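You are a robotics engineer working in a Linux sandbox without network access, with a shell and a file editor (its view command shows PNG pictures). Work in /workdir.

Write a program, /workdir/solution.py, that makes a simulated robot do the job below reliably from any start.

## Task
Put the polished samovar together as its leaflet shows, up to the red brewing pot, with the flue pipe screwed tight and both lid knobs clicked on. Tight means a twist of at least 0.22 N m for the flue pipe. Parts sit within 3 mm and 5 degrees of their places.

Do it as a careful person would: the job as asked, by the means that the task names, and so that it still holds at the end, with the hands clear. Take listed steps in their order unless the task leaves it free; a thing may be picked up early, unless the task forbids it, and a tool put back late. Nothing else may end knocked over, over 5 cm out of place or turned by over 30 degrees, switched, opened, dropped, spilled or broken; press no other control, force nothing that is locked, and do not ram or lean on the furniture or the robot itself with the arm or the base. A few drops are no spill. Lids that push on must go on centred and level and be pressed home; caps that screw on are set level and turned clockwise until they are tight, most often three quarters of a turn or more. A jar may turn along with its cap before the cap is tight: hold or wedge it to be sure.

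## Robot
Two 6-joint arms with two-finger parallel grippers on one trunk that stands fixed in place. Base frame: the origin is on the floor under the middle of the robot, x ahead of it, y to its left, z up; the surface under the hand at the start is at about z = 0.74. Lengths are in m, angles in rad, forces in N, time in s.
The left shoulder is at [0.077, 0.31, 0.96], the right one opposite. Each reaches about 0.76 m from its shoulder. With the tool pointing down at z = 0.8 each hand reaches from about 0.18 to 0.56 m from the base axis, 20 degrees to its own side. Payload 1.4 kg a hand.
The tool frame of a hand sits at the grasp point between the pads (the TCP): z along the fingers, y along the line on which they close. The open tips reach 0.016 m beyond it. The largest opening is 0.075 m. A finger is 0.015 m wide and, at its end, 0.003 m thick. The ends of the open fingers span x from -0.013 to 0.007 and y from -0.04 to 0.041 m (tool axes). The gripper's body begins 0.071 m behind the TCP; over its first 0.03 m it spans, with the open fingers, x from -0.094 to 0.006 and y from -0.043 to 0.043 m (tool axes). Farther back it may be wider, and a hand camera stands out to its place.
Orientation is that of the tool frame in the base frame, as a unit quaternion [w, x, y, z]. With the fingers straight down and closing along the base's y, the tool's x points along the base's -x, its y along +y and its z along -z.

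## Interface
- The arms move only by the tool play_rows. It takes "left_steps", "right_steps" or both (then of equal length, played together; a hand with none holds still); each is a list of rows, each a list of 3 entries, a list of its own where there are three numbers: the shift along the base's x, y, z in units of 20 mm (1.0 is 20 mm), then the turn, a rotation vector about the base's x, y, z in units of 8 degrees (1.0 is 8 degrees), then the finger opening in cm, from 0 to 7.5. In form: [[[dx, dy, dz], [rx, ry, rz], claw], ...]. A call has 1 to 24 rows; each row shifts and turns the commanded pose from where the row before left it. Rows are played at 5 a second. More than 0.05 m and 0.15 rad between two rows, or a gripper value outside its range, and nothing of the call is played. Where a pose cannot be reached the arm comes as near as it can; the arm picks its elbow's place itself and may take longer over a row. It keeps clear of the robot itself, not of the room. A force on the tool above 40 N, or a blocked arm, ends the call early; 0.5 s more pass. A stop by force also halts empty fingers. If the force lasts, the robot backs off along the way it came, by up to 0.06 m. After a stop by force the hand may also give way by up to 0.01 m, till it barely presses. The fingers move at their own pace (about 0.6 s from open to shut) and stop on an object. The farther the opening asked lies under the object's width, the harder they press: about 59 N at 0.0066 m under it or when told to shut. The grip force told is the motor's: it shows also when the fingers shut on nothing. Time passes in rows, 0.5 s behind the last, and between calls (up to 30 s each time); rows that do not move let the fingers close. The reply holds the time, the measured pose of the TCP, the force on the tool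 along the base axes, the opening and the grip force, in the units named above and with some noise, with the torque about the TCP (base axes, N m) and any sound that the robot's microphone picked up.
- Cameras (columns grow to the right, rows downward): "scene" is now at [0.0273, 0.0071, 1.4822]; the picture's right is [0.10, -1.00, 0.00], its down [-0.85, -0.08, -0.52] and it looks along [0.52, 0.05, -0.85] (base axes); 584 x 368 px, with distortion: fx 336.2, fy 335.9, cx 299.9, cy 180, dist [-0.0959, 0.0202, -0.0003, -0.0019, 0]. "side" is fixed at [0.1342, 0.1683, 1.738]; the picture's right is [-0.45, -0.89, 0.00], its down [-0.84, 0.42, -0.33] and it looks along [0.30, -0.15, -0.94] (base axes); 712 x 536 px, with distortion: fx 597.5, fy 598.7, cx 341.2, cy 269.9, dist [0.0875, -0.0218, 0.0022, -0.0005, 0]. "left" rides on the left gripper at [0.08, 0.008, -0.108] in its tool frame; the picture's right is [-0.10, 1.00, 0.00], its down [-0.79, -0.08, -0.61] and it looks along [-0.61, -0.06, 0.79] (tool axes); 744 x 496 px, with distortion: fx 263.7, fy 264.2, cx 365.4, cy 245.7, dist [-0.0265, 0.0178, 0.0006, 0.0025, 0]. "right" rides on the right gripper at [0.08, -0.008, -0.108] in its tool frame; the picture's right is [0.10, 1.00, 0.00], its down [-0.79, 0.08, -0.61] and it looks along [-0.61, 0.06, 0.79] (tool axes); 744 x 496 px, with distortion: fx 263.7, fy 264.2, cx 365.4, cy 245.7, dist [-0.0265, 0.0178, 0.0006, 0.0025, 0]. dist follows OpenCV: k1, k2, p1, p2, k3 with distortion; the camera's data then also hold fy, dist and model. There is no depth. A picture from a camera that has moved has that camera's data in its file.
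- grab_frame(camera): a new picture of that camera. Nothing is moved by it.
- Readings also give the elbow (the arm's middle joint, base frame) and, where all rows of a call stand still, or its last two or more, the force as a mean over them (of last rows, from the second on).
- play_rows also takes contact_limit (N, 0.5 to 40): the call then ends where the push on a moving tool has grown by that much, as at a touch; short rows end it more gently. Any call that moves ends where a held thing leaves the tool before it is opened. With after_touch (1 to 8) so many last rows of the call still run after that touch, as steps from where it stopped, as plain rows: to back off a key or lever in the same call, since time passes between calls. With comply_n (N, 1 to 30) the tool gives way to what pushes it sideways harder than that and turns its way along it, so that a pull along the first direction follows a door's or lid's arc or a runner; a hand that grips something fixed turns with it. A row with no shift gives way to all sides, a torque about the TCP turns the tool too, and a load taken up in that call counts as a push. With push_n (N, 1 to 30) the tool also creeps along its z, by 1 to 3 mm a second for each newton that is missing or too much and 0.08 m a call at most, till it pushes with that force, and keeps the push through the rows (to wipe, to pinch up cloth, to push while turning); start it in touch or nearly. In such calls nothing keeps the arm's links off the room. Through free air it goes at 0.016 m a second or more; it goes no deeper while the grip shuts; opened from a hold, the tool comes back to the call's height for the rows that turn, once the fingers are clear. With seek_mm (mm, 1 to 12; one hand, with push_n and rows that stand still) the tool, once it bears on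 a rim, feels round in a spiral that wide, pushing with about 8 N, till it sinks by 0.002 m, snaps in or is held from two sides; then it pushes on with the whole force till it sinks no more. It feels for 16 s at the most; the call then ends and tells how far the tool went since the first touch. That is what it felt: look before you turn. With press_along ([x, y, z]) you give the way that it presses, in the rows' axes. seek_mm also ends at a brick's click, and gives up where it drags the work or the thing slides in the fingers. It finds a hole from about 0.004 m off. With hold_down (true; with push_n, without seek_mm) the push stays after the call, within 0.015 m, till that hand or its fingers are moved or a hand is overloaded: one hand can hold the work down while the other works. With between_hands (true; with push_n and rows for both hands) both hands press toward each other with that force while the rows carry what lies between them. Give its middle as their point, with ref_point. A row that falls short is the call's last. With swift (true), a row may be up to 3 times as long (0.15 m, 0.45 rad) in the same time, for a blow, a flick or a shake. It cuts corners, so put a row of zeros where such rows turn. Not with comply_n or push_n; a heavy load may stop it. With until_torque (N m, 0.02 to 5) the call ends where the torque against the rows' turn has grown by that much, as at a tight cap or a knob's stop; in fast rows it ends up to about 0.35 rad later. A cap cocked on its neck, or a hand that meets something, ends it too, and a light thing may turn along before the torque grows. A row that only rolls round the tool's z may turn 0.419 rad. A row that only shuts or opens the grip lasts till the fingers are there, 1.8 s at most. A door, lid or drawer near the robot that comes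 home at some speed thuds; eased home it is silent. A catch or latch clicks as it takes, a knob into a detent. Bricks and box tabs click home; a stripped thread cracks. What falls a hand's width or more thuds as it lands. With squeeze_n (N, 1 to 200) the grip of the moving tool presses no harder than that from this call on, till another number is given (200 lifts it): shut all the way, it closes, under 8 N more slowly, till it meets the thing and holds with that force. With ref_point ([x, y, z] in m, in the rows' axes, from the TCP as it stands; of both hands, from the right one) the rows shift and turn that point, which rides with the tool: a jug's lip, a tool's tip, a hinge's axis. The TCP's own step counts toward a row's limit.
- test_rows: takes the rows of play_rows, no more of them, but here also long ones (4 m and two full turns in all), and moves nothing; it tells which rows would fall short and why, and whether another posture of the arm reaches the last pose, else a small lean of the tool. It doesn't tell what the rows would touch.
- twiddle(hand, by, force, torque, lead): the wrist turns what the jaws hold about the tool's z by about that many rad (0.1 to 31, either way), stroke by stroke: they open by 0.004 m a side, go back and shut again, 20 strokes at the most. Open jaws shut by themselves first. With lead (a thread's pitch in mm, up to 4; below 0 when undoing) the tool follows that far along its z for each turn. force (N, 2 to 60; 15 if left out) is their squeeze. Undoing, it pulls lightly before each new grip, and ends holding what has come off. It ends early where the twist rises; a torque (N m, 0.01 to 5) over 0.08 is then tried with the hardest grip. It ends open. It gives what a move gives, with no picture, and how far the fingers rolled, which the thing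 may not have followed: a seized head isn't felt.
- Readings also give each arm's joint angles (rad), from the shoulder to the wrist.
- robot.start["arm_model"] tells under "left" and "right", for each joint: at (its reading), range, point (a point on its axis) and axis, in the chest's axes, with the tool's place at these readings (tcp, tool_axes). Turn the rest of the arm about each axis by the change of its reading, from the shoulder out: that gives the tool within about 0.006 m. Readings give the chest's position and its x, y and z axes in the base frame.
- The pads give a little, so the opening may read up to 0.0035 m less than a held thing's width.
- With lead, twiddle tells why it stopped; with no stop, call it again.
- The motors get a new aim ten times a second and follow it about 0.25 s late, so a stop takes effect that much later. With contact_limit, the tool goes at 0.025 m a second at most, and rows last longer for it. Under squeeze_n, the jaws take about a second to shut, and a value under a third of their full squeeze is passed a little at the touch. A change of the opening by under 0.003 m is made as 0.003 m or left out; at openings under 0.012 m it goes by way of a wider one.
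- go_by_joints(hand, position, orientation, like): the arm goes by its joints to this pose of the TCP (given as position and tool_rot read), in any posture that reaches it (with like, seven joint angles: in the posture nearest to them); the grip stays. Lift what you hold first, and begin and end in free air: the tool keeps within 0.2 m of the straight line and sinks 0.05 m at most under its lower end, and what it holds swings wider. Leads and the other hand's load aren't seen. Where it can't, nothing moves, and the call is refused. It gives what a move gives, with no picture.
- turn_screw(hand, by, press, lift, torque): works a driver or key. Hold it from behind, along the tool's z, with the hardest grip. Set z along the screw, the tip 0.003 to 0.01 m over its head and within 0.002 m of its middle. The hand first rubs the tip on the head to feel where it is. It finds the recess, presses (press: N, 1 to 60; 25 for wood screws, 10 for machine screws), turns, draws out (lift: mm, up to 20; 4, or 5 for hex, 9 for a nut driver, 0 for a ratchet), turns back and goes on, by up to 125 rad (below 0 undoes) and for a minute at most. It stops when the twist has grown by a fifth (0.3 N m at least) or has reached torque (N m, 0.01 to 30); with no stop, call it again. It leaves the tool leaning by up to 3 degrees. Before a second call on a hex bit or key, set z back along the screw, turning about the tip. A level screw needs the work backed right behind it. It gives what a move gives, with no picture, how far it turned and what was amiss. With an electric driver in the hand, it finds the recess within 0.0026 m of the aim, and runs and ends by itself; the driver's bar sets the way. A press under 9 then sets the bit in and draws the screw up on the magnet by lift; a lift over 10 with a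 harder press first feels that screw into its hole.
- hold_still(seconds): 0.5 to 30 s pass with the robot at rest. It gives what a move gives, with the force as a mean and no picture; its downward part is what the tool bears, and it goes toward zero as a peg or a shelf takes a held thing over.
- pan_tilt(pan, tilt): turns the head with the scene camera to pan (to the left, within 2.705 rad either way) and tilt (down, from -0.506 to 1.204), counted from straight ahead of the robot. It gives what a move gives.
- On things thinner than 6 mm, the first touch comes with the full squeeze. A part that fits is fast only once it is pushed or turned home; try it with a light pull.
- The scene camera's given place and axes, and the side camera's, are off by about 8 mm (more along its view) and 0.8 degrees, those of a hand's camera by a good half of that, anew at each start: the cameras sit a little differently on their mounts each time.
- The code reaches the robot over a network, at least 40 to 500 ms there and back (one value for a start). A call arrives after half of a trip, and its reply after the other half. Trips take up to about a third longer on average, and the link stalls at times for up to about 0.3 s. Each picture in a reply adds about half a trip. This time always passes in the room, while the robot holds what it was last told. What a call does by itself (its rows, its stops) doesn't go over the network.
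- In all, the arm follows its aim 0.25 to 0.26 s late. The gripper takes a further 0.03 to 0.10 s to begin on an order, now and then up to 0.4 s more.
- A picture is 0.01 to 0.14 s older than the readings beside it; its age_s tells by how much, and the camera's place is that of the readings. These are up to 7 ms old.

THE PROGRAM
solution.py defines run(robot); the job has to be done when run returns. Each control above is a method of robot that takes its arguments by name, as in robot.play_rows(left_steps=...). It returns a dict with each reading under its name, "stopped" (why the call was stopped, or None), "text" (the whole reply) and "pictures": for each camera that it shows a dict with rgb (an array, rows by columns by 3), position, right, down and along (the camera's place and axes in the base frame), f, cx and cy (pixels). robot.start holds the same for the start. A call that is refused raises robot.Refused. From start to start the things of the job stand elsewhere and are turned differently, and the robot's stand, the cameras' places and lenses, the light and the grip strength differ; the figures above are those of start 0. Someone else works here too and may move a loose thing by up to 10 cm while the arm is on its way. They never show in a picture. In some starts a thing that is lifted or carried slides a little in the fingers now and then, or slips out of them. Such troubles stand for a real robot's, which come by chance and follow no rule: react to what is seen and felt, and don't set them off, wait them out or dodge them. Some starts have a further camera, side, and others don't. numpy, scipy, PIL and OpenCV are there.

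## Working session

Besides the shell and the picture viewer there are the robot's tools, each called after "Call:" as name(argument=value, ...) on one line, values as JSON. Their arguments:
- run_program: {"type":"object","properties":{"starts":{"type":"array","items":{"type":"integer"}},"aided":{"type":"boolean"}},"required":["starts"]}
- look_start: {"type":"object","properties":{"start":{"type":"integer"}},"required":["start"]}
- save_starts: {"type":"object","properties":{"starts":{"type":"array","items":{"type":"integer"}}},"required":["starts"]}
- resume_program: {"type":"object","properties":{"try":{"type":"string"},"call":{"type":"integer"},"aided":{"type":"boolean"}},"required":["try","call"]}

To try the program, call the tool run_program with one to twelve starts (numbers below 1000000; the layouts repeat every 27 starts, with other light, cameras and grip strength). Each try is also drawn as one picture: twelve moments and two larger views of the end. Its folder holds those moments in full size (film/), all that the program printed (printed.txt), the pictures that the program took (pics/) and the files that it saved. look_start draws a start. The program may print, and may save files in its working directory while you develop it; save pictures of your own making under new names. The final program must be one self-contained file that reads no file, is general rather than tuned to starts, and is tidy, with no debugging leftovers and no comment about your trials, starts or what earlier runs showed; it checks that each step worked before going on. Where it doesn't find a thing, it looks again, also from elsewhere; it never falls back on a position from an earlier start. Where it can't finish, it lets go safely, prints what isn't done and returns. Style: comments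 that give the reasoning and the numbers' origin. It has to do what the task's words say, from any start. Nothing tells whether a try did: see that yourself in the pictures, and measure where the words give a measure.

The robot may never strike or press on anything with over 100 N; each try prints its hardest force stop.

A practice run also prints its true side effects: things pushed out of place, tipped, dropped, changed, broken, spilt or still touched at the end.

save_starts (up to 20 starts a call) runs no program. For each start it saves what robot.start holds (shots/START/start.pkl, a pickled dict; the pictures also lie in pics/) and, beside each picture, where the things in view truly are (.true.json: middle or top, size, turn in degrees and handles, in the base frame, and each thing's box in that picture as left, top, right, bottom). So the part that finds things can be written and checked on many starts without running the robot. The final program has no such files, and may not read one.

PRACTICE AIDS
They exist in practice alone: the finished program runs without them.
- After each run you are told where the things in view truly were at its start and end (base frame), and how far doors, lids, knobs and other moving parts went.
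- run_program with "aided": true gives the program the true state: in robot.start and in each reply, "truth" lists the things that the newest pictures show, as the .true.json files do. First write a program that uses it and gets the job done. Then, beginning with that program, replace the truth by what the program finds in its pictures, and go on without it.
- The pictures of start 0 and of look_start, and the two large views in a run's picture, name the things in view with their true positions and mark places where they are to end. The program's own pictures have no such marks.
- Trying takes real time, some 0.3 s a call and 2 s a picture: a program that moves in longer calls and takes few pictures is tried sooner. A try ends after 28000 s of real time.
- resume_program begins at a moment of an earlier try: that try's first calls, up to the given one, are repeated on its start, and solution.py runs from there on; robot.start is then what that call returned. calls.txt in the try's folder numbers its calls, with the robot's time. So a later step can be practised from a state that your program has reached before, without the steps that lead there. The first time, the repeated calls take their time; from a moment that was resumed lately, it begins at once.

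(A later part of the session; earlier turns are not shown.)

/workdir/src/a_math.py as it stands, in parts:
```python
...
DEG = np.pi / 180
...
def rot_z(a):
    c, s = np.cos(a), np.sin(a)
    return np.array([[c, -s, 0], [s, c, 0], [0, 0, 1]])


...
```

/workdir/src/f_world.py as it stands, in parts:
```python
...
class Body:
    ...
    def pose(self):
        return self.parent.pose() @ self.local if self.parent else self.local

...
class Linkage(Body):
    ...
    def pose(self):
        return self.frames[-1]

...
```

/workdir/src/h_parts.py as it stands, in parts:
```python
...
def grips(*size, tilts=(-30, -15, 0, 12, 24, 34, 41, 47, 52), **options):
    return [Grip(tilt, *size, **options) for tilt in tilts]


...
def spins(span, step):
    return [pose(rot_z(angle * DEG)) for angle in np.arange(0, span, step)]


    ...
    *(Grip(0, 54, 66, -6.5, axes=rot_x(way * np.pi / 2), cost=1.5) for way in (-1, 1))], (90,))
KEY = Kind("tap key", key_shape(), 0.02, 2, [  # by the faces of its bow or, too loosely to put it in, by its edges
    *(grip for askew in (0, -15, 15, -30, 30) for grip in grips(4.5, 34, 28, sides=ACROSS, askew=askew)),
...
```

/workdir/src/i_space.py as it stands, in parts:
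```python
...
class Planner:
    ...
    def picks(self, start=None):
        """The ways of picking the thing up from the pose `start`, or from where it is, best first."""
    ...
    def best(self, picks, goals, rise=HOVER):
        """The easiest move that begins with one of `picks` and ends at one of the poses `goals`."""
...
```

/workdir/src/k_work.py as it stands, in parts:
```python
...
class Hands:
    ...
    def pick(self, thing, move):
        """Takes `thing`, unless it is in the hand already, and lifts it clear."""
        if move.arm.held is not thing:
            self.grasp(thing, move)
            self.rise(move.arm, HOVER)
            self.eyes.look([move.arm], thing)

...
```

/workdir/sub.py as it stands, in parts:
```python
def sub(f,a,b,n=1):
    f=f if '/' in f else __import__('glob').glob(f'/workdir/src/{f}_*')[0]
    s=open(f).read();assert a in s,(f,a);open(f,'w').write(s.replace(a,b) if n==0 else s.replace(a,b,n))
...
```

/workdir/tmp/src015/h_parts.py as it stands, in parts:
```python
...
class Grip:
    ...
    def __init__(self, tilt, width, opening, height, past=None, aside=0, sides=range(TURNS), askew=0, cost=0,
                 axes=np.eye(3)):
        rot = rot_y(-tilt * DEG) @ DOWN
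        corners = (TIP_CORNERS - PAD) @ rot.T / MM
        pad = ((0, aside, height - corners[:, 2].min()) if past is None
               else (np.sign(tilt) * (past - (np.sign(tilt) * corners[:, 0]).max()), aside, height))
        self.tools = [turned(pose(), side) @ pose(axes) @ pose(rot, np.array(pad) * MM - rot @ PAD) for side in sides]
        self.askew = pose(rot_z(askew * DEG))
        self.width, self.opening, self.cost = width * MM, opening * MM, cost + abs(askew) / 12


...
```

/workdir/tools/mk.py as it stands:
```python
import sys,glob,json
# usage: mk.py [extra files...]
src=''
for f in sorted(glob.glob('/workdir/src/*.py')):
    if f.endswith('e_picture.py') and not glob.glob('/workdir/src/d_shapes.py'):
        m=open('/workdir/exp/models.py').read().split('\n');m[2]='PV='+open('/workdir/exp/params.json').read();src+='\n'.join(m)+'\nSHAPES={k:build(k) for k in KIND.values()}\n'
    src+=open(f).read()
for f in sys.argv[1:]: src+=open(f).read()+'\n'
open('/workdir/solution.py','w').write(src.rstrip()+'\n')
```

```bash
cd /workdir && cat src/m_job.py exp/dev.py exp/e3.py
```

```text
# ----------------------------------------------------------------------------
# The job
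# ----------------------------------------------------------------------------

class Seat:
    """Where a part belongs (mm), in the frame of the part `on` that centres it. They meet `entry` mm above
    that, and the part stands `proud` till it is fastened."""

    def __init__(self, kind, on, at, entry, proud=0, rot=np.eye(3), grips=None):
        self.kind, self.on, self.rot, self.grips = kind, on, rot, grips
        self.at, self.entry, self.proud = np.array(at) * MM, entry * MM, proud * MM


SEATS = [  # in the leaflet's order
    Seat(RING, FOOT, (0, 0, 30), 10),
    Seat(URN, FOOT, (0, 0, 47), 18),
    Seat(PIPE, FOOT, (0, 0, 58), 14, proud=8, grips=[PIPE_END]),
    Seat(HANDLE, URN, (81, 0, 89.8), 11, rot=rot_x(np.pi / 2)),
    Seat(HANDLE, URN, (-81, 0, 89.8), 11, rot=rot_x(np.pi / 2)),
    Seat(KEY, URN, (0, -86, 27.2), 19),
    Seat(LID, PIPE, (0, 0, 95), 32),
    Seat(KNOB, LID, (44, 0, 13), 8.5, proud=1.5),
    Seat(KNOB, LID, (-44, 0, 13), 8.5, proud=1.5),
    Seat(CROWN, PIPE, (0, 0, 121), 15),
    Seat(POT, CROWN, (0, 0, 22), 7),
    Seat(CAP, POT, (0, 0, 51), 7),
]


class Job(Survey):
    def __init__(self, robot):
        super().__init__(robot)
        self.loose = [thing for thing in self.world.things if thing.kind.grips]
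        self.table = None  # corners of the part of the table that may be used
        self.site = None
        self.ghost = []  # clouds of points where the samovar is going to stand

    def free_places(self, thing, rest):
        """Poses on the table, tilted by `rest`, in which `thing` has room: a list for each spot, the handiest first."""
        others = [other.skin() for other in self.world.things if other is not thing]
        taken = cKDTree(thinned(np.vstack(others + self.world.clutter + self.ghost)[:, :2], 5 * MM))
        T = thing.kind.on_table(pose(rot_x(rest * DEG)))
        radius = length(apply(T, thing.shape.coarse_skin)[:, :2]).max()
        (x0, y0), (x1, y1) = self.table
        grid = np.mgrid[max(x0 + 0.7 * radius, 0.26):x1:0.01, y0 + 0.7 * radius:y1 - radius:0.01].reshape(2, -1).T
        room = taken.query(grid)[0]
        # An arm works best about 0.33 m from its shoulder.
        reach = np.min([length(grid - shoulder(side)[:2]) for side in SIDES], 0)
        merit = np.where(room > 25 * MM, np.minimum(room, radius + 0.06) - 2 * np.square(reach - 0.33), -FAR)
        for _ in range(16):
            if merit.max() == -FAR:
                return
            spot = np.r_[grid[merit.argmax()], 0]
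            merit[length(grid - spot[:2]) < 0.05] = -FAR
            poses = [turned(pose(at=spot), steps) @ T for steps in range(0, TURNS, 2)]
            yield [each for each in poses if taken.query(apply(each, thing.shape.coarse_skin)[:, :2])[0].min() > 14 * MM]

    def shift(self, thing, move):
        """Carries out a move that ends on the table."""
        self.pick(thing, move)
        self.lower(move.arm, lambda: move.goal)
        self.leave(move.arm)

    def stopover(self, planner, onward):
        """The best move to a free place, counting the cost `onward(pose)` of going on from there."""
        thing, best, spots = planner.thing, Move(), 0
        picks = planner.picks()
        for poses in self.free_places(thing, thing.kind.rests[0]) if picks else ():
            for T in poses:
                move = planner.best(picks, [T] if T[2, 2] > 0.9 else thing.kind.alike(T))
                if move.cost < best.cost and (cost := move.cost + onward(move.goal)) < best.cost:
                    best = dataclasses.replace(move, cost=cost)
            spots += bool(best)
            if best.cost < picks[0].cost + 3 * spots:
                break
        return best

    def free_hands(self, but=None):
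        for arm in self.arms:
            if arm.held and arm.held is not but:
                self.set_aside(arm.held)

    def make_way(self, thing, depth):
        """Sets aside a part that keeps the hands from `thing`."""
        near = sorted((other for other in self.loose if other is not thing),
                      key=lambda other: length(other.middle() - thing.middle()))[:5]
        for group in (group for count in (1, 2) for group in itertools.combinations(near, count)):
            if depth < 2 and Planner(thing, but=group).picks():
                return self.set_aside(group[0], depth + 1)
        raise Setback(f"no hand can get at {thing}")

    def set_aside(self, thing, depth=0):
        self.free_hands(but=thing)
        for _ in range(2):
            if not Planner(thing).picks():
                self.make_way(thing, depth)
        if not (move := self.stopover(Planner(thing), Planner(thing, also=self.ghost).pick_cost)):
            raise Setback(f"there is no room to set {thing} aside")
        self.shift(thing, move)

    def prepare(self, thing, goals, rise=HOVER, grips=None):
        """A move that takes `thing` to one of `goals`. If there is none, makes one possible: by
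        setting the thing down elsewhere to grip it anew, or by clearing away what is in the way."""
        def direct(start=None):
            return planner.best([pick for pick in planner.picks(start) if pick.grip.firm], goals, rise)

        self.free_hands(but=thing)
        for _ in range(4):
            planner = Planner(thing, grips)
            if not planner.picks():
                self.make_way(thing, 0)
            elif move := direct():
                return move
            elif move := self.stopover(planner, lambda T: direct(T).cost):
                self.shift(thing, move)
            else:
                break
        raise Setback(f"no hand can take {thing} to its place")

    def choose_site(self):
        """The urn's pose over the table: with its tap to the robot, in reach of both arms, and where
        the fewest parts have to make way."""
        def cost(site):
            outline = cKDTree(apply(site, URN.shape.coarse_skin)[:, :2])
            near = [thing for thing in self.loose if thing.kind not in (FOOT, RING, URN)
                    and outline.query(thing.middle()[:2])[0] < 40 * MM]
            return len({*near, *self.lying_on(site)}) + np.square((site[:2, 3] - [0.34, 0.03]) / [0.06, 0.07]).sum()

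        # The foot's pads lie 46 mm from its middle. To screw the pipe, a hand has to point straight
        # down at z = 0.93, which it can up to 0.42 m from its shoulder.
        front = max(0.32, self.table[0, 0] + 50 * MM)
        side = min(SIDES, key=lambda side: length(self.the(PIPE).middle() + 0.1 * EY - shoulder(side)))
        facing = min(map(shoulder, SIDES), key=lambda point: length(self.the(HOLDER).middle() - point))
        sites = [pose(rot_z(bearing(facing[:2] - [x, y]) + np.pi / 2), (x, y, TABLE_Z)) for x in np.arange(front, front + 0.06, 0.01)
                 for y in np.arange(-0.2, 0.2, 0.01) if length([x, y] - shoulder(side)[:2]) < 0.4]
        return min(sites, key=cost)

    def lying_on(self, site):
        return [thing for thing in self.loose if thing.kind is not FOOT
                and length(apply(thing.pose(), thing.shape.coarse_skin)[:, :2] - site[:2, 3]).min() < 74 * MM]

    def place_foot(self):
        if self.table is None:
            # The table is square to the robot, so it reaches at least as far as the things on it.
            soles = np.vstack([thing.skin() for thing in self.world.things])
            soles = soles[soles[:, 2] < TABLE_Z + 18 * MM, :2]
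            self.table = np.array([soles.min(0), soles.max(0)])
        site, foot = self.choose_site(), self.the(FOOT)
        self.site = site
        self.ghost = [apply(site, kind.shape.skin + height * MM * EZ) for kind, height in ((URN, 47), (POT, 201))]
        for thing in self.lying_on(site):
            self.set_aside(thing)
        self.shift(foot, self.prepare(foot, FOOT.alike(site)))
        self.loose.remove(foot)

    def clear_round_site(self):
        """Sets aside the parts that the hands could hardly get at once the urn stands."""
        for thing in self.loose:
            if thing.kind is not URN and length(thing.middle() - self.the(FOOT).middle()) < 0.2:
                now, later = (Planner(thing, but=self.loose, also=also).pick_cost() for also in ((), self.ghost))
                if later > now + 2:
                    self.set_aside(thing)

    def stand_pipe(self, seat):
        """Stands the pipe on its threaded end, where a hand can take it from above to its seat."""
        pipe = self.the(PIPE)
        planner, goals = Planner(pipe, [PIPE_END]), PIPE.alike(self.pose_of(seat))

        def ready(start=None):
            return planner.best([pick for pick in planner.picks(start) if pick.grip is PIPE_END], goals, seat.entry + 20 * MM)

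        if not ready():
            good = (poses for poses in self.free_places(pipe, 0) if poses and ready(poses[0]))
            self.shift(pipe, self.prepare(pipe, sum(itertools.islice(good, 3), [])))

    def pose_of(self, seat):
        """The urn is turned to suit the foot's four pads, and every later part to suit the urn."""
        yaw = bearing(self.the(URN).pose()[:, 0])
        if seat.kind in (RING, URN):
            yaw = bearing(self.site[:, 0])
            yaw += wrap(bearing(self.the(FOOT).pose()[:, 0]) - yaw, np.pi / 2)
        return pose(rot_z(yaw) @ seat.rot, apply(self.the(seat.on).pose(), seat.at))

    def nearest_fit(self, thing, seat):
        return min(thing.kind.alike(self.pose_of(seat)), key=lambda T: length(change_between(T, thing.pose())))

    def sits(self, thing, seat):
        """Whether it is well within the 3 mm and 5 degrees asked for."""
        off = change_between(self.nearest_fit(thing, seat), thing.pose())
        turn = off[3:5] if thing.kind.fold == TURNS else off[3:]
        return length(off[:3]) < 2.6 * MM and length(turn) < 4 * DEG

    def bring(self, thing, seat):
        """Puts `thing` into its seat, and keeps hold of it."""
        kind, self.world.heard = thing.kind, ""
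        if kind is URN:
            self.clear_round_site()
        if kind is PIPE:
            self.stand_pipe(seat)
        move = self.prepare(thing, kind.alike(self.pose_of(seat)), seat.entry + 20 * MM, seat.grips)
        turn = min(kind.alike(pose()), key=lambda T: np.abs(self.pose_of(seat) @ T - move.goal).sum())
        self.pick(thing, move)
        self.lower(move.arm, lambda: self.pose_of(seat) @ turn, self.the(seat.on), seat.entry, seat.proud)
        thing.seat = seat

    def fit(self, seat):
        under = self.the(seat.on)
        thing = min((thing for thing in self.loose if thing.kind is seat.kind),
                    key=lambda thing: (thing.parent not in self.arms, length(thing.middle() - self.pose_of(seat)[:3, 3])))
        if not thing.seat:
            self.bring(thing, seat)
        elif picks := Planner(thing, seat.grips).picks():
            self.grasp(thing, picks[0])
        else:
            raise Setback(f"no hand can get at {thing} in its seat")
        arm, fast = thing.parent, thing.kind is PIPE
        if thing.kind is PIPE:
            self.screw_tight(arm, lambda: self.pose_of(seat), under)
            self.world.loosen(under, spread((6, 6, 0), 0))  # the last turn may have taken the foot along
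            self.eyes.tell_turn(self.eyes.picture(self.busy[-1]), under, [inverse(T) for T in spins(70, 6)])
        if thing.kind is KNOB:
            fast = self.click_on(arm)
        self.leave(arm, under, fast)
        if not fast and not self.sits(thing, seat):
            thing.seat = None
            raise Setback(f"{thing} does not sit right")
        # Now its seat tells its height and tilt better than the pictures do.
        self.world.loosen(thing, spread(0.7, 1))
        self.world.insist(under, thing, self.nearest_fit(thing, seat),
                          spread((0.4 if fast else 1.5,) * 2 + (0.3,), (0.3, 0.3, 999)), pose(at=thing.middle()))
        self.loose.remove(thing)

    def look_in_seat(self, seat, picture, thing):
        """A part that is not on the table may have fallen into its seat."""
        if seat and not thing.found and thing.kind is seat.kind:
            under, before = self.the(seat.on), self.world.state()
            self.world.reset(thing, under, inverse(under.pose()) @ shifted(self.pose_of(seat), seat.proud / 2 * EZ), spread(3, 5))
            if self.eyes.tell_turn(picture, thing, thing.kind.mix_ups) <= 0:
                return self.world.restore(before)
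            thing.set_found(True)
            thing.seat = seat if seat.proud else None

    def back_off(self):
        """Gets the hand clear after a setback. It keeps what it carries, but lifts nothing that may be fastened."""
        for arm in self.busy[:1]:
            with contextlib.suppress(Setback):
                arm.send([arm.command])  # fingers that are empty now shut
            if arm.has_dropped():
                arm.held.set_found(False)
                self.let_go(arm, None)
            elif arm.held and arm.held.seat:
                self.let_go(arm, self.the(arm.held.seat.on))
            if arm.pose()[2, 3] < 1.03:
                self.rise(arm, 60 * MM)

    def persist(self, seat=None):
        """Does one step of the leaflet, as often as it takes. The first step, without a seat, is the foot's."""
        for attempt in range(8):
            try:
                if attempt:
                    self.back_off()
                if self.missing():
                    self.find_all(functools.partial(self.look_in_seat, seat))
                for thing in sorted(self.loose, key=lambda thing: thing.middle()[1]):
                    if not thing.examined:
                        self.examine(thing)
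                return self.fit(seat) if seat else self.place_foot()
            except Setback as setback:
                print(f"Trying again: {setback}")
        raise Stuck("too many setbacks")

    def withdraw(self):
        """Sets down what is held, and parks the arms."""
        for step in (self.free_hands, *(functools.partial(self.park, arm) for arm in self.busy[::-1] + self.arms)):
            with contextlib.suppress(Setback):
                step()


def run(robot):
    job = Job(robot)
    try:
        for seat in [None, *SEATS]:
            job.persist(seat)
    except Stuck as reason:
        print(f"Giving up: {reason}. Not fitted: {', '.join(map(str, job.loose))}.")
    job.withdraw()


# ---- development hooks ----
import pickle,time,sys,os,json
np.set_printoptions(precision=1,suppress=True,linewidth=200)
U=spread(1,1);LOG=open('log.txt','w');D=dict(pic=0,call=0,t=0,truth={},robot=None);SNAPS=open('snaps.pkl','wb')
_print=print
def log(*a,raw=0):
    if not raw: flush()
    _print(f"[{D['call']} {D['t']:.0f}s]",*a,file=LOG,flush=True)
KIND={'samovar foot':'foot','vent ring':'ring','samovar urn':'urn','flue pipe':'pipe','samovar lid':'lid','lid knob':'knob','samovar crown':'crown','red brewing pot':'pot','brewing pot lid':'cap','tap key':'key','samovar handle':'handle','polishing holder':'holder'}
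def true_pose(t):
    k=KIND[t['name']];R=rot_z(t['yaw']*DEG);c=np.array(t['centre'])
    if k=='handle': return pose(R@rot_x(np.pi/2),c)
    if k=='pipe':
        if t['tilt']<80: return None
        R=R@rot_y(np.pi/2);return pose(R,c-R@[0,0,.068])
    if t['tilt']>1: return None
    c=c-R@{'urn':[0,-.027,0],'pot':[.002,0,0]}.get(k,[0,0,0]);c[2]=t['foot_top_z'][0]
    return pose(R,c)
SHORT={id(globals()[k.upper()].shape):k for k in [*KIND.values(),'leaflet']}
def nm(t): return SHORT.get(id(t.shape),'f') if t else '-'
class Spy:
    def __init__(s,robot): s.r=robot;s.start=robot.start;s.Refused=robot.Refused;D['robot']=s
    def __getattr__(s,n):
        def f(**kw):
            if n!='grab_frame': flush()
            r=getattr(s.r,n)(**kw);D['call']+=1;D['t']=r.get('t',D['t']);D['last']=r
            if r.get('pictures'): D['pic']+=1;D['data']=list(r['pictures'].values())[0];D['truth']=[u for u in D['truth'] if u['name'] not in [v['name'] for v in r.get('truth',[])]]+r.get('truth',[])
            if r.get('stopped'): log('STOPPED',r['stopped'])
            for l in r.get('text','').split('\n'):
                if 'sound' in l or 'heard' in l or 'micro' in l: log('SOUND',l,[k for k in r if not k.startswith(('left','right'))])
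            return r
        return f
def hook(cls,name,after=None,before=None):
    f=getattr(cls,name)
    def g(*a,**k):
        if before: before(*a,**k)
        r=f(*a,**k)
        if after: after(r,*a,**k)
        return r
    setattr(cls,name,g)
def true_of(t):
    c=[u for u in D['truth'] if KIND.get(u['name'])==nm(t)]
    return min(c,key=lambda u:length(u['centre']-t.middle())) if c else None
PEND=[];FITLOG=[]
def flush():
    for n,c,p in PEND:
        w=p.camera.world;a=p.camera.parent;arm=isinstance(a,Linkage)
        pickle.dump(dict(pic=n,call=c,side=a.side if arm else 'scene',cam=p.camera.pose(),tool=a.pose() if arm else None,width=a.width if arm else 0,things=[(nm(t),t.pose(),None,nm(t.parent) if isinstance(t.parent,Thing) else 'arm' if t.parent else None) for t in w.things if t.found],truth=D['truth']),SNAPS);SNAPS.flush()
    if PEND: log('look',''.join(getattr(p.camera.parent,'side','s')[0] for n,c,p in PEND),' '.join(FITLOG),raw=1)
    PEND.clear();FITLOG.clear()
hook(Eyes,'picture',lambda p,*a:PEND.append((D['pic'],D['call'],p)),lambda *a:FITLOG and flush())
hook(World,'sight',lambda q,w,ps,b,*g:q is not None and not g and nm(b)!='f' and FITLOG.append(f'{nm(b)[:4]}{q*100:.0f}'))
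def tr(u): return f"true {np.array(u['centre'][:2])*1e3} {np.array(u['foot_top_z'])*1e3} t{u['tilt']} y{u['yaw']}" if u else ''
_track=Eyes.track
def track(e,ps,seen,moved):
    T0=moved.local;q=_track(e,ps,seen,moved);T=seen.pose();d=change_between(T0,moved.local)
    FITLOG.append(f"| {nm(seen)} q{(q or 0)*100:.0f} d{length(d[:3])*1e3:.1f},{length(d[3:])/DEG:.1f} {T[:3,3]*1e3} t{angle_between(T[:3,2],EZ)/DEG:.1f} {tr(true_of(seen))}");return q
Eyes.track=track
hook(Eyes,'tell_turn',lambda l,e,p,t,*a:FITLOG.append(f"| TURN {nm(t)} lead {l:.1f} yaw {bearing(t.pose()[:,2*(t.kind is PIPE)])/DEG:.0f}"))
hook(Search,'find',lambda r,s,t:FITLOG.append(f"| FIND {nm(t)} {t.middle()*1e3 if t.found else 'NO'}"))
def after_glide(r,a,T,*x,**k):
    spot=a.held.local[:,3] if a.held else [0,0,0,1]
    log('  glide',a.side[0],'err',((a.pose()-T)@spot)[:3]*1e3,'z %.1f'%((a.pose()@spot)[2]*1e3),a.reply[a.side+'_force'],a.reply[a.side+'_moment'][2] if 'push' in k else 'L' if 'learn' in k else '')
hook(Arm,'glide',after_glide)
hook(Arm,'set_opening',lambda r,a,*x,**k:log('  opening %.1f width %.1f'%(a.opening*1e3,a.width*1e3),a.reply[a.side+'_gripper_force']))
hook(Space,'way_to',lambda r,s,g:log('  way',s.arm.side[0],r and len(r),g))
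import io
def _named():
    N={}
    for k,v in globals().items():
        if isinstance(v,Kind): N.update({k:v,k+'s':v.shape},**{f'{k}{i}':g for i,g in enumerate(v.grips)})
    return dict(N,pe=PIPE_END,f1=FINGERS[1],f2=FINGERS[-1],robot=D['robot'],**{f'seat{i}':s for i,s in enumerate(SEATS)})
def save_state(h,name):
    ids={id(v):k for k,v in _named().items()};P=pickle.Pickler(f:=open(f'state_{name}.pkl','wb'));P.persistent_id=lambda o:ids.get(id(o)) or ('class'+o.__name__ if isinstance(o,type) and globals().get(o.__name__) is o else None)
    R=[a.reply for a in h.arms]
    for a in h.arms: a.reply=None
    P.dump((h,D['call']));f.close()
    for a,r in zip(h.arms,R): a.reply=r
    log('=== STATE',name,'cpu %.0f'%time.process_time())
def load_state(f):
    N=_named();P=pickle.Unpickler(open(f,'rb'));P.persistent_load=lambda k:globals()[k[5:]] if k.startswith('class') else N[k];h,D['call']=P.load();return h
RESUME=None
LAST=99
def log_move(s,t,m): log('MOVE',nm(t),m.arm.side,'cost %.1f'%m.cost,'tilt %.0f'%(angle_between(m.tool[:3,2],-EZ)/DEG),'w %.0f'%(m.grip.width*1e3),'from',t.middle()[:2]*1e3,'to',m.goal[:3,3]*1e3);D.setdefault('moves',[]).append(f'{nm(t)}:{m.arm.side[0]}{m.cost:.0f}')
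hook(Hands,'pick',before=log_move)
hook(Arm,'bear_down',lambda r,a,p:log('  bear',p,'z %.1f'%(a.held.pose()[2,3]*1e3),a.reply[a.side+'_force']))
hook(Job,'nearest_fit',lambda T,h,t,seat:log('SITS',nm(t),change_between(T,t.pose())/U))
_vp=viewpoint
def viewpoint(arms,thing,T,slant,unlike=(),*a,**k):
    t0=time.process_time();arm,tool=_vp(arms,thing,T,slant,unlike,*a,**k);m=apply(T,thing.shape.centre)
    if arm: v=(tool@arm.mount)[:3,3]-m;log('VIEW',nm(thing),arm.side,'d %.2f el %.0f'%(length(v),90-angle_between(v,EZ)/DEG),'apart',[round(angle_between(v,p-m)/DEG) for p in unlike],'cpu %.1f'%(time.process_time()-t0))
    else: log('VIEW',nm(thing),'NONE cpu %.1f'%(time.process_time()-t0))
    return arm,tool
def print(*a): log('PRINT',*a);D.setdefault('said',[]).append(f"{D['call']}:"+' '.join(a).replace('Trying again: ','')[:44])
def verdict(robot):
    robot.grab_frame(camera='scene');T={}
    for u in D['truth']: T.setdefault(KIND.get(u['name']),[]).append(u)
    if 'urn' not in T: return ''
    u=T['urn'][0];R=rot_z(u['yaw']*DEG);o=np.array(T['foot'][0]['centre']);o[2]=0;out='';worst=0
    for k,at,fold in[('ring',(0,0,782),0),('urn',(0,-27,843),1),('pipe',(0,0,866),0),('key',(0,-86,841),2),('handle',(81,0,877),0),('handle',(-81,0,877),0),('lid',(0,0,906),2),('knob',(44,0,916),0),('knob',(-44,0,916),0),('crown',(0,0,933),0),('pot',(2,0,970),1),('cap',(0,0,1006),0),('foot',(0,0,776),4)]:
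        e,v=min(((R.T@(v['centre']-o)*1e3-at,v) for v in T[k]),key=lambda x:length(x[0]));a=wrap(v['yaw']-u['yaw'],360/fold) if fold else 0
        log('END',k,e,'yaw %.0f tilt'%a,v['tilt']);worst=max(worst,length(e))
        if length(e)>2.5 or abs(a)>3.5 or v['tilt']>3 and k!='handle': out+=f' {k}:{length(e):.1f}mm,{a:.0f}d,t{v["tilt"]}'
    return 'OK %.1f'%worst if not out else 'CHECK'+out[:150]
_persist=Job.persist
def persist(h,seat=None):
    i=SEATS.index(seat)+1 if seat else 0
    if i>LAST or i<D.get('first',0): return
    save_state(h,f'{i}{SHORT[id(seat.kind.shape)] if seat else "foot"}');_persist(h,seat)
Job.persist=persist
hook(Job,'place_foot',before=lambda h:h.table is None and save_state(h,'0surveyed'))
_run=run
def run(robot):
    global Job
    robot=Spy(robot)
    try:
        if RESUME:
            import re;h=load_state(RESUME);Job=lambda r:h;D['first']=int(re.search(r'state_(\d+)',RESUME)[1])
            for a in h.arms: a.reply=robot.start
        _run(robot);v=verdict(robot);log('VERDICT',v,D.get('said'));_print(v,'cpu %.0f'%time.process_time(),D.get('said',[])[:6])
    except Exception:
        import traceback;log(traceback.format_exc());_print(traceback.format_exc()[-500:])
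```

```bash
cd /workdir && export OMP_NUM_THREADS=1 && cat sub.py tools/fake.py exp/e3.py | head -120 && grep -n "firm" src/*.py
```

```text
def sub(f,a,b,n=1):
    f=f if '/' in f else __import__('glob').glob(f'/workdir/src/{f}_*')[0]
    s=open(f).read();assert a in s,(f,a);open(f,'w').write(s.replace(a,b) if n==0 else s.replace(a,b,n))
def between(f,a,b,new):
    f=f if '/' in f else __import__('glob').glob(f'/workdir/src/{f}_*')[0]
    s=open(f).read();i=s.index(a);j=s.index(b,i) if b else len(s);open(f,'w').write(s[:i]+new+s[j:])
"""Kinematic dry run with perfect eyes: python tools/fake.py "starts" """
import sys,os,pickle;os.environ['OMP_NUM_THREADS']=os.environ['OPENBLAS_NUM_THREADS']='1';sys.path.insert(0,'/workdir/tools');import lay
os.makedirs('/workdir/tmp/fake',exist_ok=True);os.chdir('/workdir/tmp/fake')
exec(compile(open('/workdir/solution.py').read(),'/workdir/solution.py','exec'))
class Fake:
    class Refused(Exception): pass
    def __init__(s,n):
        s.start=pickle.load(open(f'/workdir/shots/{n}/start.pkl','rb'));s.truth=lay.full(n);s.r={k:v for k,v in s.start.items() if k!='pictures'};s.T={};s.t=0
        for h in SIDES:
            w,x,y,z=s.r[h+'_tool_rot'];s.T[h]=pose(Rotation.from_quat([x,y,z,w]).as_matrix(),s.r[h+'_position'])
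    def pan_tilt(s,**k): return s.play_rows()
    def grab_frame(s,camera): return dict(pictures={camera:s.start['pictures'][camera]})
    def play_rows(s,**k):
        for h in SIDES:
            for sh,ro,c in k.get(h+'_steps',[]):
                assert length(sh)*.02<.05 and length(ro)*8*DEG<.15,(sh,ro)
                s.T[h]=pose(rot_of(np.array(ro)*8*DEG)@s.T[h][:3,:3],s.T[h][:3,3]+np.array(sh)*.02);s.r[h+'_grip_width']=max(c/100,D.get('w',0));s.t+=.2
            x,y,z,w=Rotation.from_matrix(s.T[h][:3,:3]).as_quat();s.r[h+'_tool_rot']=[w,x,y,z];s.r[h+'_position']=s.T[h][:3,3];s.r[h+'_moment']=[0,0,.6 if D['call']>D.get('sc',0)+25 else .07]
        s.t+=1;return dict(s.r,t=s.t,stopped=None,text='')
Arm.FRICTION=np.zeros(6);Arm.STIFFNESS=Arm.STIFFNESS*1e6;Arm.BACKLASH=0
World._fit=lambda *a:(.7,50)
def picture(s,arm=None):
    p=type('P',(),{})();p.camera=arm.camera if arm else s.head_camera;return p
Eyes.picture=picture;Eyes.tell_turn=lambda *a:9
class Search:
    def __init__(s,w,p): s.w=w;s.picture=p
    def clutter(s): return []
    def find(s,t):
        w=s.w;truth=D['robot'].r.truth;name={v:k for k,v in KIND.items()}.get(nm(t));hs=[u for u in truth if u['name']=='samovar handle']
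        c=[u for u in truth if u['name']==name and not any(o.found and o.kind is t.kind and length(o.middle()-u['centre'])<.01 for o in w.things)]
        if t.kind is HOLDER and not c: c=[dict(min(hs,key=lambda u:np.dot(u['centre'],rot_z(u['yaw']*DEG)[:,0])),name='polishing holder',tilt=0,foot_top_z=[.74])]
        if t.kind is LEAFLET:
            lf=[u for u in truth if u['name']=='samovar leaflet'];c,yaw=(lf[0]['centre'],lf[0]['yaw']) if lf else ([max(u['centre'][0] for u in truth if u['name'] in KIND and u['centre'][1]>-.1)+.16,.13],-90)
            T=pose(rot_z((yaw+90)*DEG),[*c[:2],.74])@pose(at=[-.096,0,0])
        else: T=D.pop('fallen') if t.strayed else true_pose(c[0])
        w.reset(t,None,T,spread(1,1));t.set_found(True)
hook(Hands,'grasp',before=lambda s,t,m:D.update(w=m.grip.width));hook(Hands,'screw_tight',before=lambda *a:D.update(sc=D['call']))
def dry(n):
    D.update(moves=[],said=[],call=0);t0=time.process_time()
    try: _run(Spy(Fake(n)))
    except Exception:
        import traceback;_print(traceback.format_exc()[-700:])
    _print(n,'cpu %.0f sim %.0f'%(time.process_time()-t0,D['t']),' '.join(D['moves']),sorted({s.split(':',1)[1] for s in D['said']}),flush=True)
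if __name__=='__main__':
    for n in eval(sys.argv[1]): dry(n)
RESUME=None
LAST=99
def log_move(s,t,m): log('MOVE',nm(t),m.arm.side,'cost %.1f'%m.cost,'tilt %.0f'%(angle_between(m.tool[:3,2],-EZ)/DEG),'w %.0f'%(m.grip.width*1e3),'from',t.middle()[:2]*1e3,'to',m.goal[:3,3]*1e3);D.setdefault('moves',[]).append(f'{nm(t)}:{m.arm.side[0]}{m.cost:.0f}')
hook(Hands,'pick',before=log_move)
hook(Arm,'bear_down',lambda r,a,p:log('  bear',p,'z %.1f'%(a.held.pose()[2,3]*1e3),a.reply[a.side+'_force']))
hook(Job,'nearest_fit',lambda T,h,t,seat:log('SITS',nm(t),change_between(T,t.pose())/U))
_vp=viewpoint
def viewpoint(arms,thing,T,slant,unlike=(),*a,**k):
    t0=time.process_time();arm,tool=_vp(arms,thing,T,slant,unlike,*a,**k);m=apply(T,thing.shape.centre)
    if arm: v=(tool@arm.mount)[:3,3]-m;log('VIEW',nm(thing),arm.side,'d %.2f el %.0f'%(length(v),90-angle_between(v,EZ)/DEG),'apart',[round(angle_between(v,p-m)/DEG) for p in unlike],'cpu %.1f'%(time.process_time()-t0))
    else: log('VIEW',nm(thing),'NONE cpu %.1f'%(time.process_time()-t0))
    return arm,tool
def print(*a): log('PRINT',*a);D.setdefault('said',[]).append(f"{D['call']}:"+' '.join(a).replace('Trying again: ','')[:44])
def verdict(robot):
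    robot.grab_frame(camera='scene');T={}
    for u in D['truth']: T.setdefault(KIND.get(u['name']),[]).append(u)
    if 'urn' not in T: return ''
    u=T['urn'][0];R=rot_z(u['yaw']*DEG);o=np.array(T['foot'][0]['centre']);o[2]=0;out='';worst=0
    for k,at,fold in[('ring',(0,0,782),0),('urn',(0,-27,843),1),('pipe',(0,0,866),0),('key',(0,-86,841),2),('handle',(81,0,877),0),('handle',(-81,0,877),0),('lid',(0,0,906),2),('knob',(44,0,916),0),('knob',(-44,0,916),0),('crown',(0,0,933),0),('pot',(2,0,970),1),('cap',(0,0,1006),0),('foot',(0,0,776),4)]:
        e,v=min(((R.T@(v['centre']-o)*1e3-at,v) for v in T[k]),key=lambda x:length(x[0]));a=wrap(v['yaw']-u['yaw'],360/fold) if fold else 0
        log('END',k,e,'yaw %.0f tilt'%a,v['tilt']);worst=max(worst,length(e))
        if length(e)>2.5 or abs(a)>3.5 or v['tilt']>3 and k!='handle': out+=f' {k}:{length(e):.1f}mm,{a:.0f}d,t{v["tilt"]}'
    return 'OK %.1f'%worst if not out else 'CHECK'+out[:150]
_persist=Job.persist
def persist(h,seat=None):
    i=SEATS.index(seat)+1 if seat else 0
    if i>LAST or i<D.get('first',0): return
    save_state(h,f'{i}{SHORT[id(seat.kind.shape)] if seat else "foot"}');_persist(h,seat)
Job.persist=persist
hook(Job,'place_foot',before=lambda h:h.table is None and save_state(h,'0surveyed'))
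_run=run
def run(robot):
    global Job
    robot=Spy(robot)
    try:
        if RESUME:
            import re;h=load_state(RESUME);Job=lambda r:h;D['first']=int(re.search(r'state_(\d+)',RESUME)[1])
            for a in h.arms: a.reply=robot.start
        _run(robot);v=verdict(robot);log('VERDICT',v,D.get('said'));_print(v,'cpu %.0f'%time.process_time(),D.get('said',[])[:6])
    except Exception:
        import traceback;log(traceback.format_exc());_print(traceback.format_exc()[-500:])
src/h_parts.py:21:                 axes=np.eye(3), firm=True):
src/h_parts.py:27:        self.askew, self.firm = pose(rot_z(askew * DEG)), firm
src/h_parts.py:94:    *grips(31.4, 48, 27, sides=(5, 6, 7, 17, 18, 19), cost=2, firm=False)], mix_ups=spins(180, 20))
src/m_job.py:105:            return planner.best([pick for pick in planner.picks(start) if pick.grip.firm], goals, rise)
```

```bash
cd /workdir && export OMP_NUM_THREADS=1 && python - <<'E'
from sub import *
sub('h',"axes=np.eye(3), firm=True):","axes=np.eye(3)):")
sub('h',"self.askew, self.firm = pose(rot_z(askew * DEG)), firm","self.askew = pose(rot_z(askew * DEG))")
sub('h',"# by the faces of its bow or, too loosely to put it in, by its edges","# by the faces of its bow, or by its edges")
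sub('h',"    *grips(31.4, 48, 27, sides=(5, 6, 7, 17, 18, 19), cost=2, firm=False)], mix_ups=spins(180, 20))","    *grips(31.4, 48, 27, sides=(6, 18), cost=1), *grips(31.4, 48, 27, sides=(5, 7, 17, 19), cost=3)],\n    mix_ups=spins(180, 20))")
sub('m',"planner.best([pick for pick in planner.picks(start) if pick.grip.firm], goals, rise)","planner.best(planner.picks(start), goals, rise)")
E
python tools/mk.py exp/dev.py exp/e3.py && timeout 200 python tools/fake.py "[0,1]"
```

```text
0 cpu 21 sim 788 crown:l0 foot:l0 ring:l1 urn:l0 pipe:l4 pipe:l2 pipe:l1 handle:r4 handle:r4 key:r2 lid:r1 knob:l1 knob:l1 crown:l0 pot:l1 cap:r1 []
1 cpu 17 sim 747 pipe:l1 foot:l0 ring:l1 urn:l0 pipe:l2 pipe:l1 handle:r4 handle:r4 key:r2 lid:r1 knob:l1 knob:r1 crown:r2 pot:r2 cap:r1 []
```

```bash
cd /workdir && sed -i 's/^LAST=.*/LAST=0/' exp/e3.py && python tools/mk.py exp/dev.py exp/e3.py
```

```text
(no output)
```

Call:
run_program(starts=[0,1,2,4,5,6], aided=true)

```text
start 0: the program ran to its end; ended at 239 s after 100 calls; force stops 0; side effects: none; picture: runs/016_start0/film.png
truly, at the start (base frame, m): samovar foot middle [0.468, 0.079, 0.776], turned -87.0 degrees; vent ring middle [0.314, 0.321, 0.752], turned -174.0 degrees; samovar urn middle [0.468, 0.327, 0.796], turned 89.0 degrees; tap key middle [0.534, -0.236, 0.767], turned -174.0 degrees; samovar handle middle [0.614, -0.128, 0.757], turned -82.0 degrees; samovar handle middle [0.622, -0.187, 0.757], turned -82.0 degrees; samovar lid middle [0.477, -0.068, 0.753], turned -88.0 degrees; samovar crown middle [0.341, 0.108, 0.754], turned 119.0 degrees; red brewing pot middle [0.349, -0.198, 0.769], turned -78.0 degrees; brewing pot lid middle [0.443, -0.225, 0.754], turned -106.0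 degrees; flue pipe middle [0.618, 0.058, 0.757], turned -62.0 degrees; lid knob middle [0.603, 0.169, 0.749], turned 15.0 degrees; lid knob middle [0.476, 0.206, 0.749], turned -122.0 degrees; large gear middle [0.365, 0.705, 0.764], turned -90.0 degrees; gear cover middle [0.475, 0.67, 0.754], turned -90.0 degrees; paddle beater middle [0.605, 0.6, 0.809], turned -90.0 degrees
truly, at the end (base frame, m): samovar foot middle [0.35, 0.04, 0.776], turned -99.0 degrees; vent ring middle [0.314, 0.321, 0.752], turned -174.0 degrees; samovar urn middle [0.468, 0.327, 0.796], turned 89.0 degrees; tap key middle [0.534, -0.236, 0.767], turned -174.0 degrees; samovar handle middle [0.614, -0.128, 0.757], turned -82.0 degrees; samovar handle middle [0.622, -0.187, 0.757], turned -82.0 degrees; samovar lid middle [0.477, -0.068, 0.753], turned -88.0 degrees; samovar crown middle [0.339, 0.191, 0.754], turned 120.0 degrees; red brewing pot middle [0.349, -0.198, 0.769], turned -78.0 degrees; brewing pot lid middle [0.443, -0.225, 0.754], turned -106.0 degrees; flue pipe middle [0.618, 0.058, 0.757], turned -62.0 degrees; lid knob middle [0.603, 0.169, 0.749], turned 15.0 degrees; lid knob middle [0.476, 0.206, 0.749], turned -122.0 degrees; large gear middle [0.365, 0.705, 0.764], turned -90.0 degrees; gear cover middle [0.475, 0.67, 0.754], turned -90.0 degrees
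CHECK ring:284.9mm,0d,t0 urn:305.2mm,0d,t0 pipe:289.9mm,0d,t90 key:300.7mm,-83d,t0 handle:381.2mm,0d,t14 handle:304.0mm,0d,t14 lid:226.3mm,3d,t0 knob:241.8 cpu 27 []

start 1: the program ran to its end; ended at 164 s after 85 calls; force stops 0; side effects: none; picture: runs/016_start1/film.png
truly, at the start (base frame, m): samovar foot middle [0.461, 0.005, 0.776], turned -21.0 degrees; vent ring middle [0.341, 0.15, 0.752], turned 63.0 degrees; samovar urn middle [0.334, 0.301, 0.796], turned -93.0 degrees; tap key middle [0.357, -0.394, 0.767], turned 20.0 degrees; samovar handle middle [0.533, -0.199, 0.757], turned -92.0 degrees; samovar handle middle [0.531, -0.259, 0.757], turned -92.0 degrees; samovar lid middle [0.365, -0.159, 0.753], turned -92.0 degrees; samovar crown middle [0.231, -0.134, 0.754], turned -60.0 degrees; red brewing pot middle [0.285, -0.331, 0.769], turned -87.0 degrees; brewing pot lid middle [0.446, -0.343, 0.754], turned 114.0 degrees; flue pipe middle [0.283, 0.024, 0.757], turned -166.0 degrees; lid knob middle [0.464, 0.161, 0.749], turned 129.0 degrees; lid knob middle [0.444, -0.285, 0.749], turned -92.0 degrees; polishing holder middle [0.533, -0.199, 0.753], turned -92.0 degrees
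truly, at the end (base frame, m): samovar foot middle [0.337, 0.031, 0.776], turned -40.0 degrees; vent ring middle [0.341, 0.15, 0.752], turned 63.0 degrees; samovar urn middle [0.334, 0.301, 0.796], turned -93.0 degrees; tap key middle [0.357, -0.394, 0.767], turned 20.0 degrees; samovar handle middle [0.533, -0.199, 0.757], turned -92.0 degrees; samovar handle middle [0.531, -0.259, 0.757], turned -92.0 degrees; samovar lid middle [0.365, -0.159, 0.753], turned -92.0 degrees; samovar crown middle [0.231, -0.134, 0.754], turned -60.0 degrees; red brewing pot middle [0.285, -0.331, 0.769], turned -87.0 degrees; brewing pot lid middle [0.446, -0.343, 0.754], turned 114.0 degrees; flue pipe middle [0.511, 0.259, 0.756], turned -30.0 degrees; lid knob middle [0.464, 0.161, 0.749], turned 129.0 degrees; lid knob middle [0.444, -0.285, 0.749], turned -92.0 degrees; large gear middle [0.265, 0.605, 0.764], turned -90.0 degrees; gear cover middle [0.375, 0.57, 0.754], turned -90.0 degrees; paddle beater middle [0.505, 0.58, 0.809], turned -90.0 degrees
CHECK ring:122.8mm,0d,t0 urn:273.7mm,0d,t0 pipe:307.2mm,0d,t90 key:448.5mm,-67d,t0 handle:277.0mm,0d,t14 handle:384.5mm,0d,t14 lid:245.5mm,1d,t0 knob:273.6 cpu 26 []

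start 2: the program ran to its end; ended at 189 s after 90 calls; force stops 0; side effects: none; picture: runs/016_start2/film.png
truly, at the start (base frame, m): samovar foot middle [0.458, 0.075, 0.776], turned -159.0 degrees; vent ring middle [0.616, 0.136, 0.752], turned 127.0 degrees; samovar urn middle [0.415, 0.338, 0.796], turned -75.0 degrees; tap key middle [0.666, 0.05, 0.767], turned 163.0 degrees; samovar handle middle [0.628, -0.144, 0.757], turned -97.0 degrees; samovar handle middle [0.62, -0.203, 0.757], turned -97.0 degrees; samovar lid middle [0.494, -0.148, 0.753], turned -92.0 degrees; samovar crown middle [0.311, -0.011, 0.754], turned -118.0 degrees; red brewing pot middle [0.344, -0.146, 0.769], turned -59.0 degrees; brewing pot lid middle [0.41, -0.255, 0.754], turned 90.0 degrees; flue pipe middle [0.626, 0.308, 0.757], turned -10.0 degrees; lid knob middle [0.606, 0.035, 0.749], turned -149.0 degrees; lid knob middle [0.336, 0.179, 0.749], turned -113.0 degrees; polishing holder middle [0.628, -0.143, 0.753], turned -97.0 degrees
truly, at the end (base frame, m): samovar foot middle [0.336, 0.035, 0.776], turned 173.0 degrees; vent ring middle [0.616, 0.136, 0.752], turned 127.0 degrees; samovar urn middle [0.415, 0.338, 0.796], turned -75.0 degrees; tap key middle [0.666, 0.05, 0.767], turned 163.0 degrees; samovar handle middle [0.628, -0.144, 0.757], turned -97.0 degrees; samovar handle middle [0.62, -0.203, 0.757], turned -97.0 degrees; samovar lid middle [0.494, -0.148, 0.753], turned -92.0 degrees; samovar crown middle [0.308, -0.257, 0.754], turned -148.0 degrees; red brewing pot middle [0.344, -0.146, 0.769], turned -59.0 degrees; brewing pot lid middle [0.41, -0.255, 0.754], turned 90.0 degrees; flue pipe middle [0.626, 0.308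, 0.757], turned -10.0 degrees; lid knob middle [0.606, 0.035, 0.749], turned -149.0 degrees; lid knob middle [0.336, 0.179, 0.749], turned -113.0 degrees; large gear middle [0.365, 0.705, 0.764], turned -90.0 degrees; gear cover middle [0.475, 0.67, 0.754], turned -90.0 degrees
CHECK ring:299.2mm,0d,t0 urn:330.7mm,0d,t0 pipe:412.9mm,0d,t90 key:421.3mm,58d,t0 handle:313.1mm,0d,t14 handle:422.5mm,0d,t14 lid:286.1mm,-17d,t0 knob:250. cpu 24 []

start 4: the program ran to its end; ended at 227 s after 109 calls; force stops 0; side effects: none; picture: runs/016_start4/film.png
truly, at the start (base frame, m): samovar foot middle [0.453, -0.009, 0.776], turned -92.0 degrees; vent ring middle [0.312, -0.005, 0.752], turned 21.0 degrees; samovar urn middle [0.45, 0.284, 0.796], turned -156.0 degrees; tap key middle [0.555, 0.013, 0.767], turned -128.0 degrees; samovar handle middle [0.565, -0.223, 0.757], turned -93.0 degrees; samovar handle middle [0.562, -0.283, 0.757], turned -93.0 degrees; samovar lid middle [0.427, -0.156, 0.753], turned -80.0 degrees; samovar crown middle [0.295, -0.094, 0.754], turned 77.0 degrees; red brewing pot middle [0.268, -0.258, 0.769], turned 138.0 degrees; brewing pot lid middle [0.477, -0.323, 0.754], turned -145.0 degrees; flue pipe middle [0.442, 0.105, 0.757], turned 3.0 degrees; lid knob middle [0.281, 0.181, 0.749], turned -43.0 degrees; lid knob middle [0.606, -0.053, 0.749], turned -31.0 degrees; polishing holder middle [0.565, -0.222, 0.753], turned -93.0 degrees
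truly, at the end (base frame, m): samovar foot middle [0.34, 0.018, 0.776], turned -100.0 degrees; vent ring middle [0.333, 0.324, 0.752], turned 141.0 degrees; samovar urn middle [0.45, 0.284, 0.796], turned -156.0 degrees; tap key middle [0.555, 0.013, 0.767], turned -128.0 degrees; samovar handle middle [0.565, -0.223, 0.757], turned -93.0 degrees; samovar handle middle [0.562, -0.283, 0.757], turned -93.0 degrees; samovar lid middle [0.427, -0.156, 0.753], turned -80.0 degrees; samovar crown middle [0.295, -0.094, 0.754], turned 77.0 degrees; red brewing pot middle [0.349, -0.311, 0.769], turned 138.0 degrees; brewing pot lid middle [0.477, -0.323, 0.754], turned -145.0 degrees; flue pipe middle [0.442, 0.105, 0.757], turned 3.0 degrees; lid knob middle [0.281, 0.181, 0.749], turned -43.0 degrees; lid knob middle [0.606, -0.053, 0.749], turned -31.0 degrees; large gear middle [0.315, 0.605, 0.764], turned -90.0 degrees; gear cover middle [0.425, 0.57, 0.754], turned -90.0 degrees
CHECK ring:307.5mm,0d,t0 urn:274.0mm,0d,t0 pipe:172.8mm,0d,t90 key:273.8mm,28d,t0 handle:383.5mm,0d,t14 handle:335.0mm,0d,t14 lid:247.5mm,76d,t0 knob:246.9 cpu 31 []

start 5: the program ran to its end; ended at 207 s after 95 calls; force stops 0; side effects: none; picture: runs/016_start5/film.png
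truly, at the start (base frame, m): samovar foot middle [0.52, 0.092, 0.776], turned 119.0 degrees; vent ring middle [0.32, 0.18, 0.752], turned -90.0 degrees; samovar urn middle [0.51, 0.322, 0.796], turned -173.0 degrees; tap key middle [0.296, -0.103, 0.767], turned 49.0 degrees; samovar handle middle [0.575, -0.14, 0.757], turned -73.0 degrees; samovar handle middle [0.593, -0.197, 0.757], turned -73.0 degrees; samovar lid middle [0.401, -0.135, 0.753], turned -85.0 degrees; samovar crown middle [0.288, 0.008, 0.754], turned 120.0 degrees; red brewing pot middle [0.318, -0.274, 0.769], turned -156.0 degrees; brewing pot lid middle [0.498, -0.288, 0.754], turned 102.0 degrees; flue pipe middle [0.355, 0.113, 0.757], turned 168.0 degrees; lid knob middle [0.258, 0.223, 0.749], turned -98.0 degrees; lid knob middle [0.462, -0.034, 0.749], turned 49.0 degrees; polishing holder middle [0.575, -0.139, 0.753], turned -73.0 degrees
truly, at the end (base frame, m): samovar foot middle [0.343, 0.013, 0.776], turned 135.0 degrees; vent ring middle [0.32, 0.18, 0.752], turned -90.0 degrees; samovar urn middle [0.51, 0.322, 0.796], turned -173.0 degrees; tap key middle [0.296, -0.103, 0.767], turned 49.0 degrees; samovar handle middle [0.575, -0.14, 0.757], turned -73.0 degrees; samovar handle middle [0.593, -0.197, 0.757], turned -73.0 degrees; samovar lid middle [0.401, -0.135, 0.753], turned -85.0 degrees; samovar crown middle [0.349, 0.369, 0.754], turned -150.0 degrees; red brewing pot middle [0.318, -0.274, 0.769], turned -156.0 degrees; brewing pot lid middle [0.498, -0.288, 0.754], turned 102.0 degrees; flue pipe middle [0.355, 0.113, 0.757], turned 168.0 degrees; lid knob middle [0.258, 0.223, 0.749], turned -98.0 degrees; lid knob middle [0.462, -0.034, 0.749], turned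 49.0 degrees; large gear middle [0.315, 0.655, 0.764], turned -90.0 degrees; gear cover middle [0.425, 0.62, 0.754], turned -90.0 degrees
CHECK ring:171.2mm,0d,t0 urn:332.9mm,0d,t0 pipe:148.4mm,0d,t90 key:217.6mm,42d,t0 handle:364.0mm,0d,t14 handle:252.8mm,0d,t14 lid:220.6mm,88d,t0 knob:236.8 cpu 24 []

start 6: the program ran to its end; ended at 260 s after 122 calls; force stops 0; side effects: none; picture: runs/016_start6/film.png
truly, at the start (base frame, m): samovar foot middle [0.448, 0.219, 0.776], turned 81.0 degrees; vent ring middle [0.587, 0.187, 0.752], turned -126.0 degrees; samovar urn middle [0.439, 0.539, 0.796], turned -174.0 degrees; tap key middle [0.563, -0.18, 0.767], turned -175.0 degrees; samovar handle middle [0.59, -0.017, 0.757], turned -91.0 degrees; samovar handle middle [0.589, -0.077, 0.757], turned -91.0 degrees; samovar lid middle [0.467, 0.064, 0.753], turned -92.0 degrees; samovar crown middle [0.346, -0.002, 0.754], turned 85.0 degrees; red brewing pot middle [0.442, -0.123, 0.769], turned -120.0 degrees; brewing pot lid middle [0.694, -0.109, 0.754], turned -134.0 degrees; flue pipe middle [0.611, 0.367, 0.757], turned -140.0 degrees; lid knob middle [0.374, 0.099, 0.749], turned -141.0 degrees; lid knob middle [0.437, 0.325, 0.749], turned 109.0 degrees; large gear middle [0.365, 0.805, 0.764], turned -90.0 degrees; gear cover middle [0.475, 0.77, 0.754], turned -90.0 degrees
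truly, at the end (base frame, m): samovar foot middle [0.383, 0.095, 0.776], turned 50.0 degrees; vent ring middle [0.587, 0.187, 0.752], turned -126.0 degrees; samovar urn middle [0.439, 0.539, 0.796], turned -174.0 degrees; tap key middle [0.563, -0.18, 0.767], turned -175.0 degrees; samovar handle middle [0.59, -0.017, 0.757], turned -91.0 degrees; samovar handle middle [0.589, -0.077, 0.757], turned -91.0 degrees; samovar lid middle [0.363, 0.386, 0.753], turned -59.0 degrees; samovar crown middle [0.346, -0.002, 0.754], turned 85.0 degrees; red brewing pot middle [0.442, -0.123, 0.769], turned -120.0 degrees; brewing pot lid middle [0.694, -0.109, 0.754], turned -134.0 degrees; flue pipe middle [0.611, 0.367, 0.757], turned -140.0 degrees; lid knob middle [0.326, -0.127, 0.749], turned -171.0 degrees; lid knob middle [0.437, 0.325, 0.749], turned 109.0 degrees; large gear middle [0.365, 0.805, 0.764], turned -90.0 degrees
CHECK ring:225.8mm,0d,t0 urn:423.9mm,0d,t0 pipe:371.3mm,0d,t90 key:413.7mm,-1d,t0 handle:328.3mm,0d,t14 handle:211.9mm,0d,t14 lid:329.4mm,-65d,t0 knob:274. cpu 26 []
```

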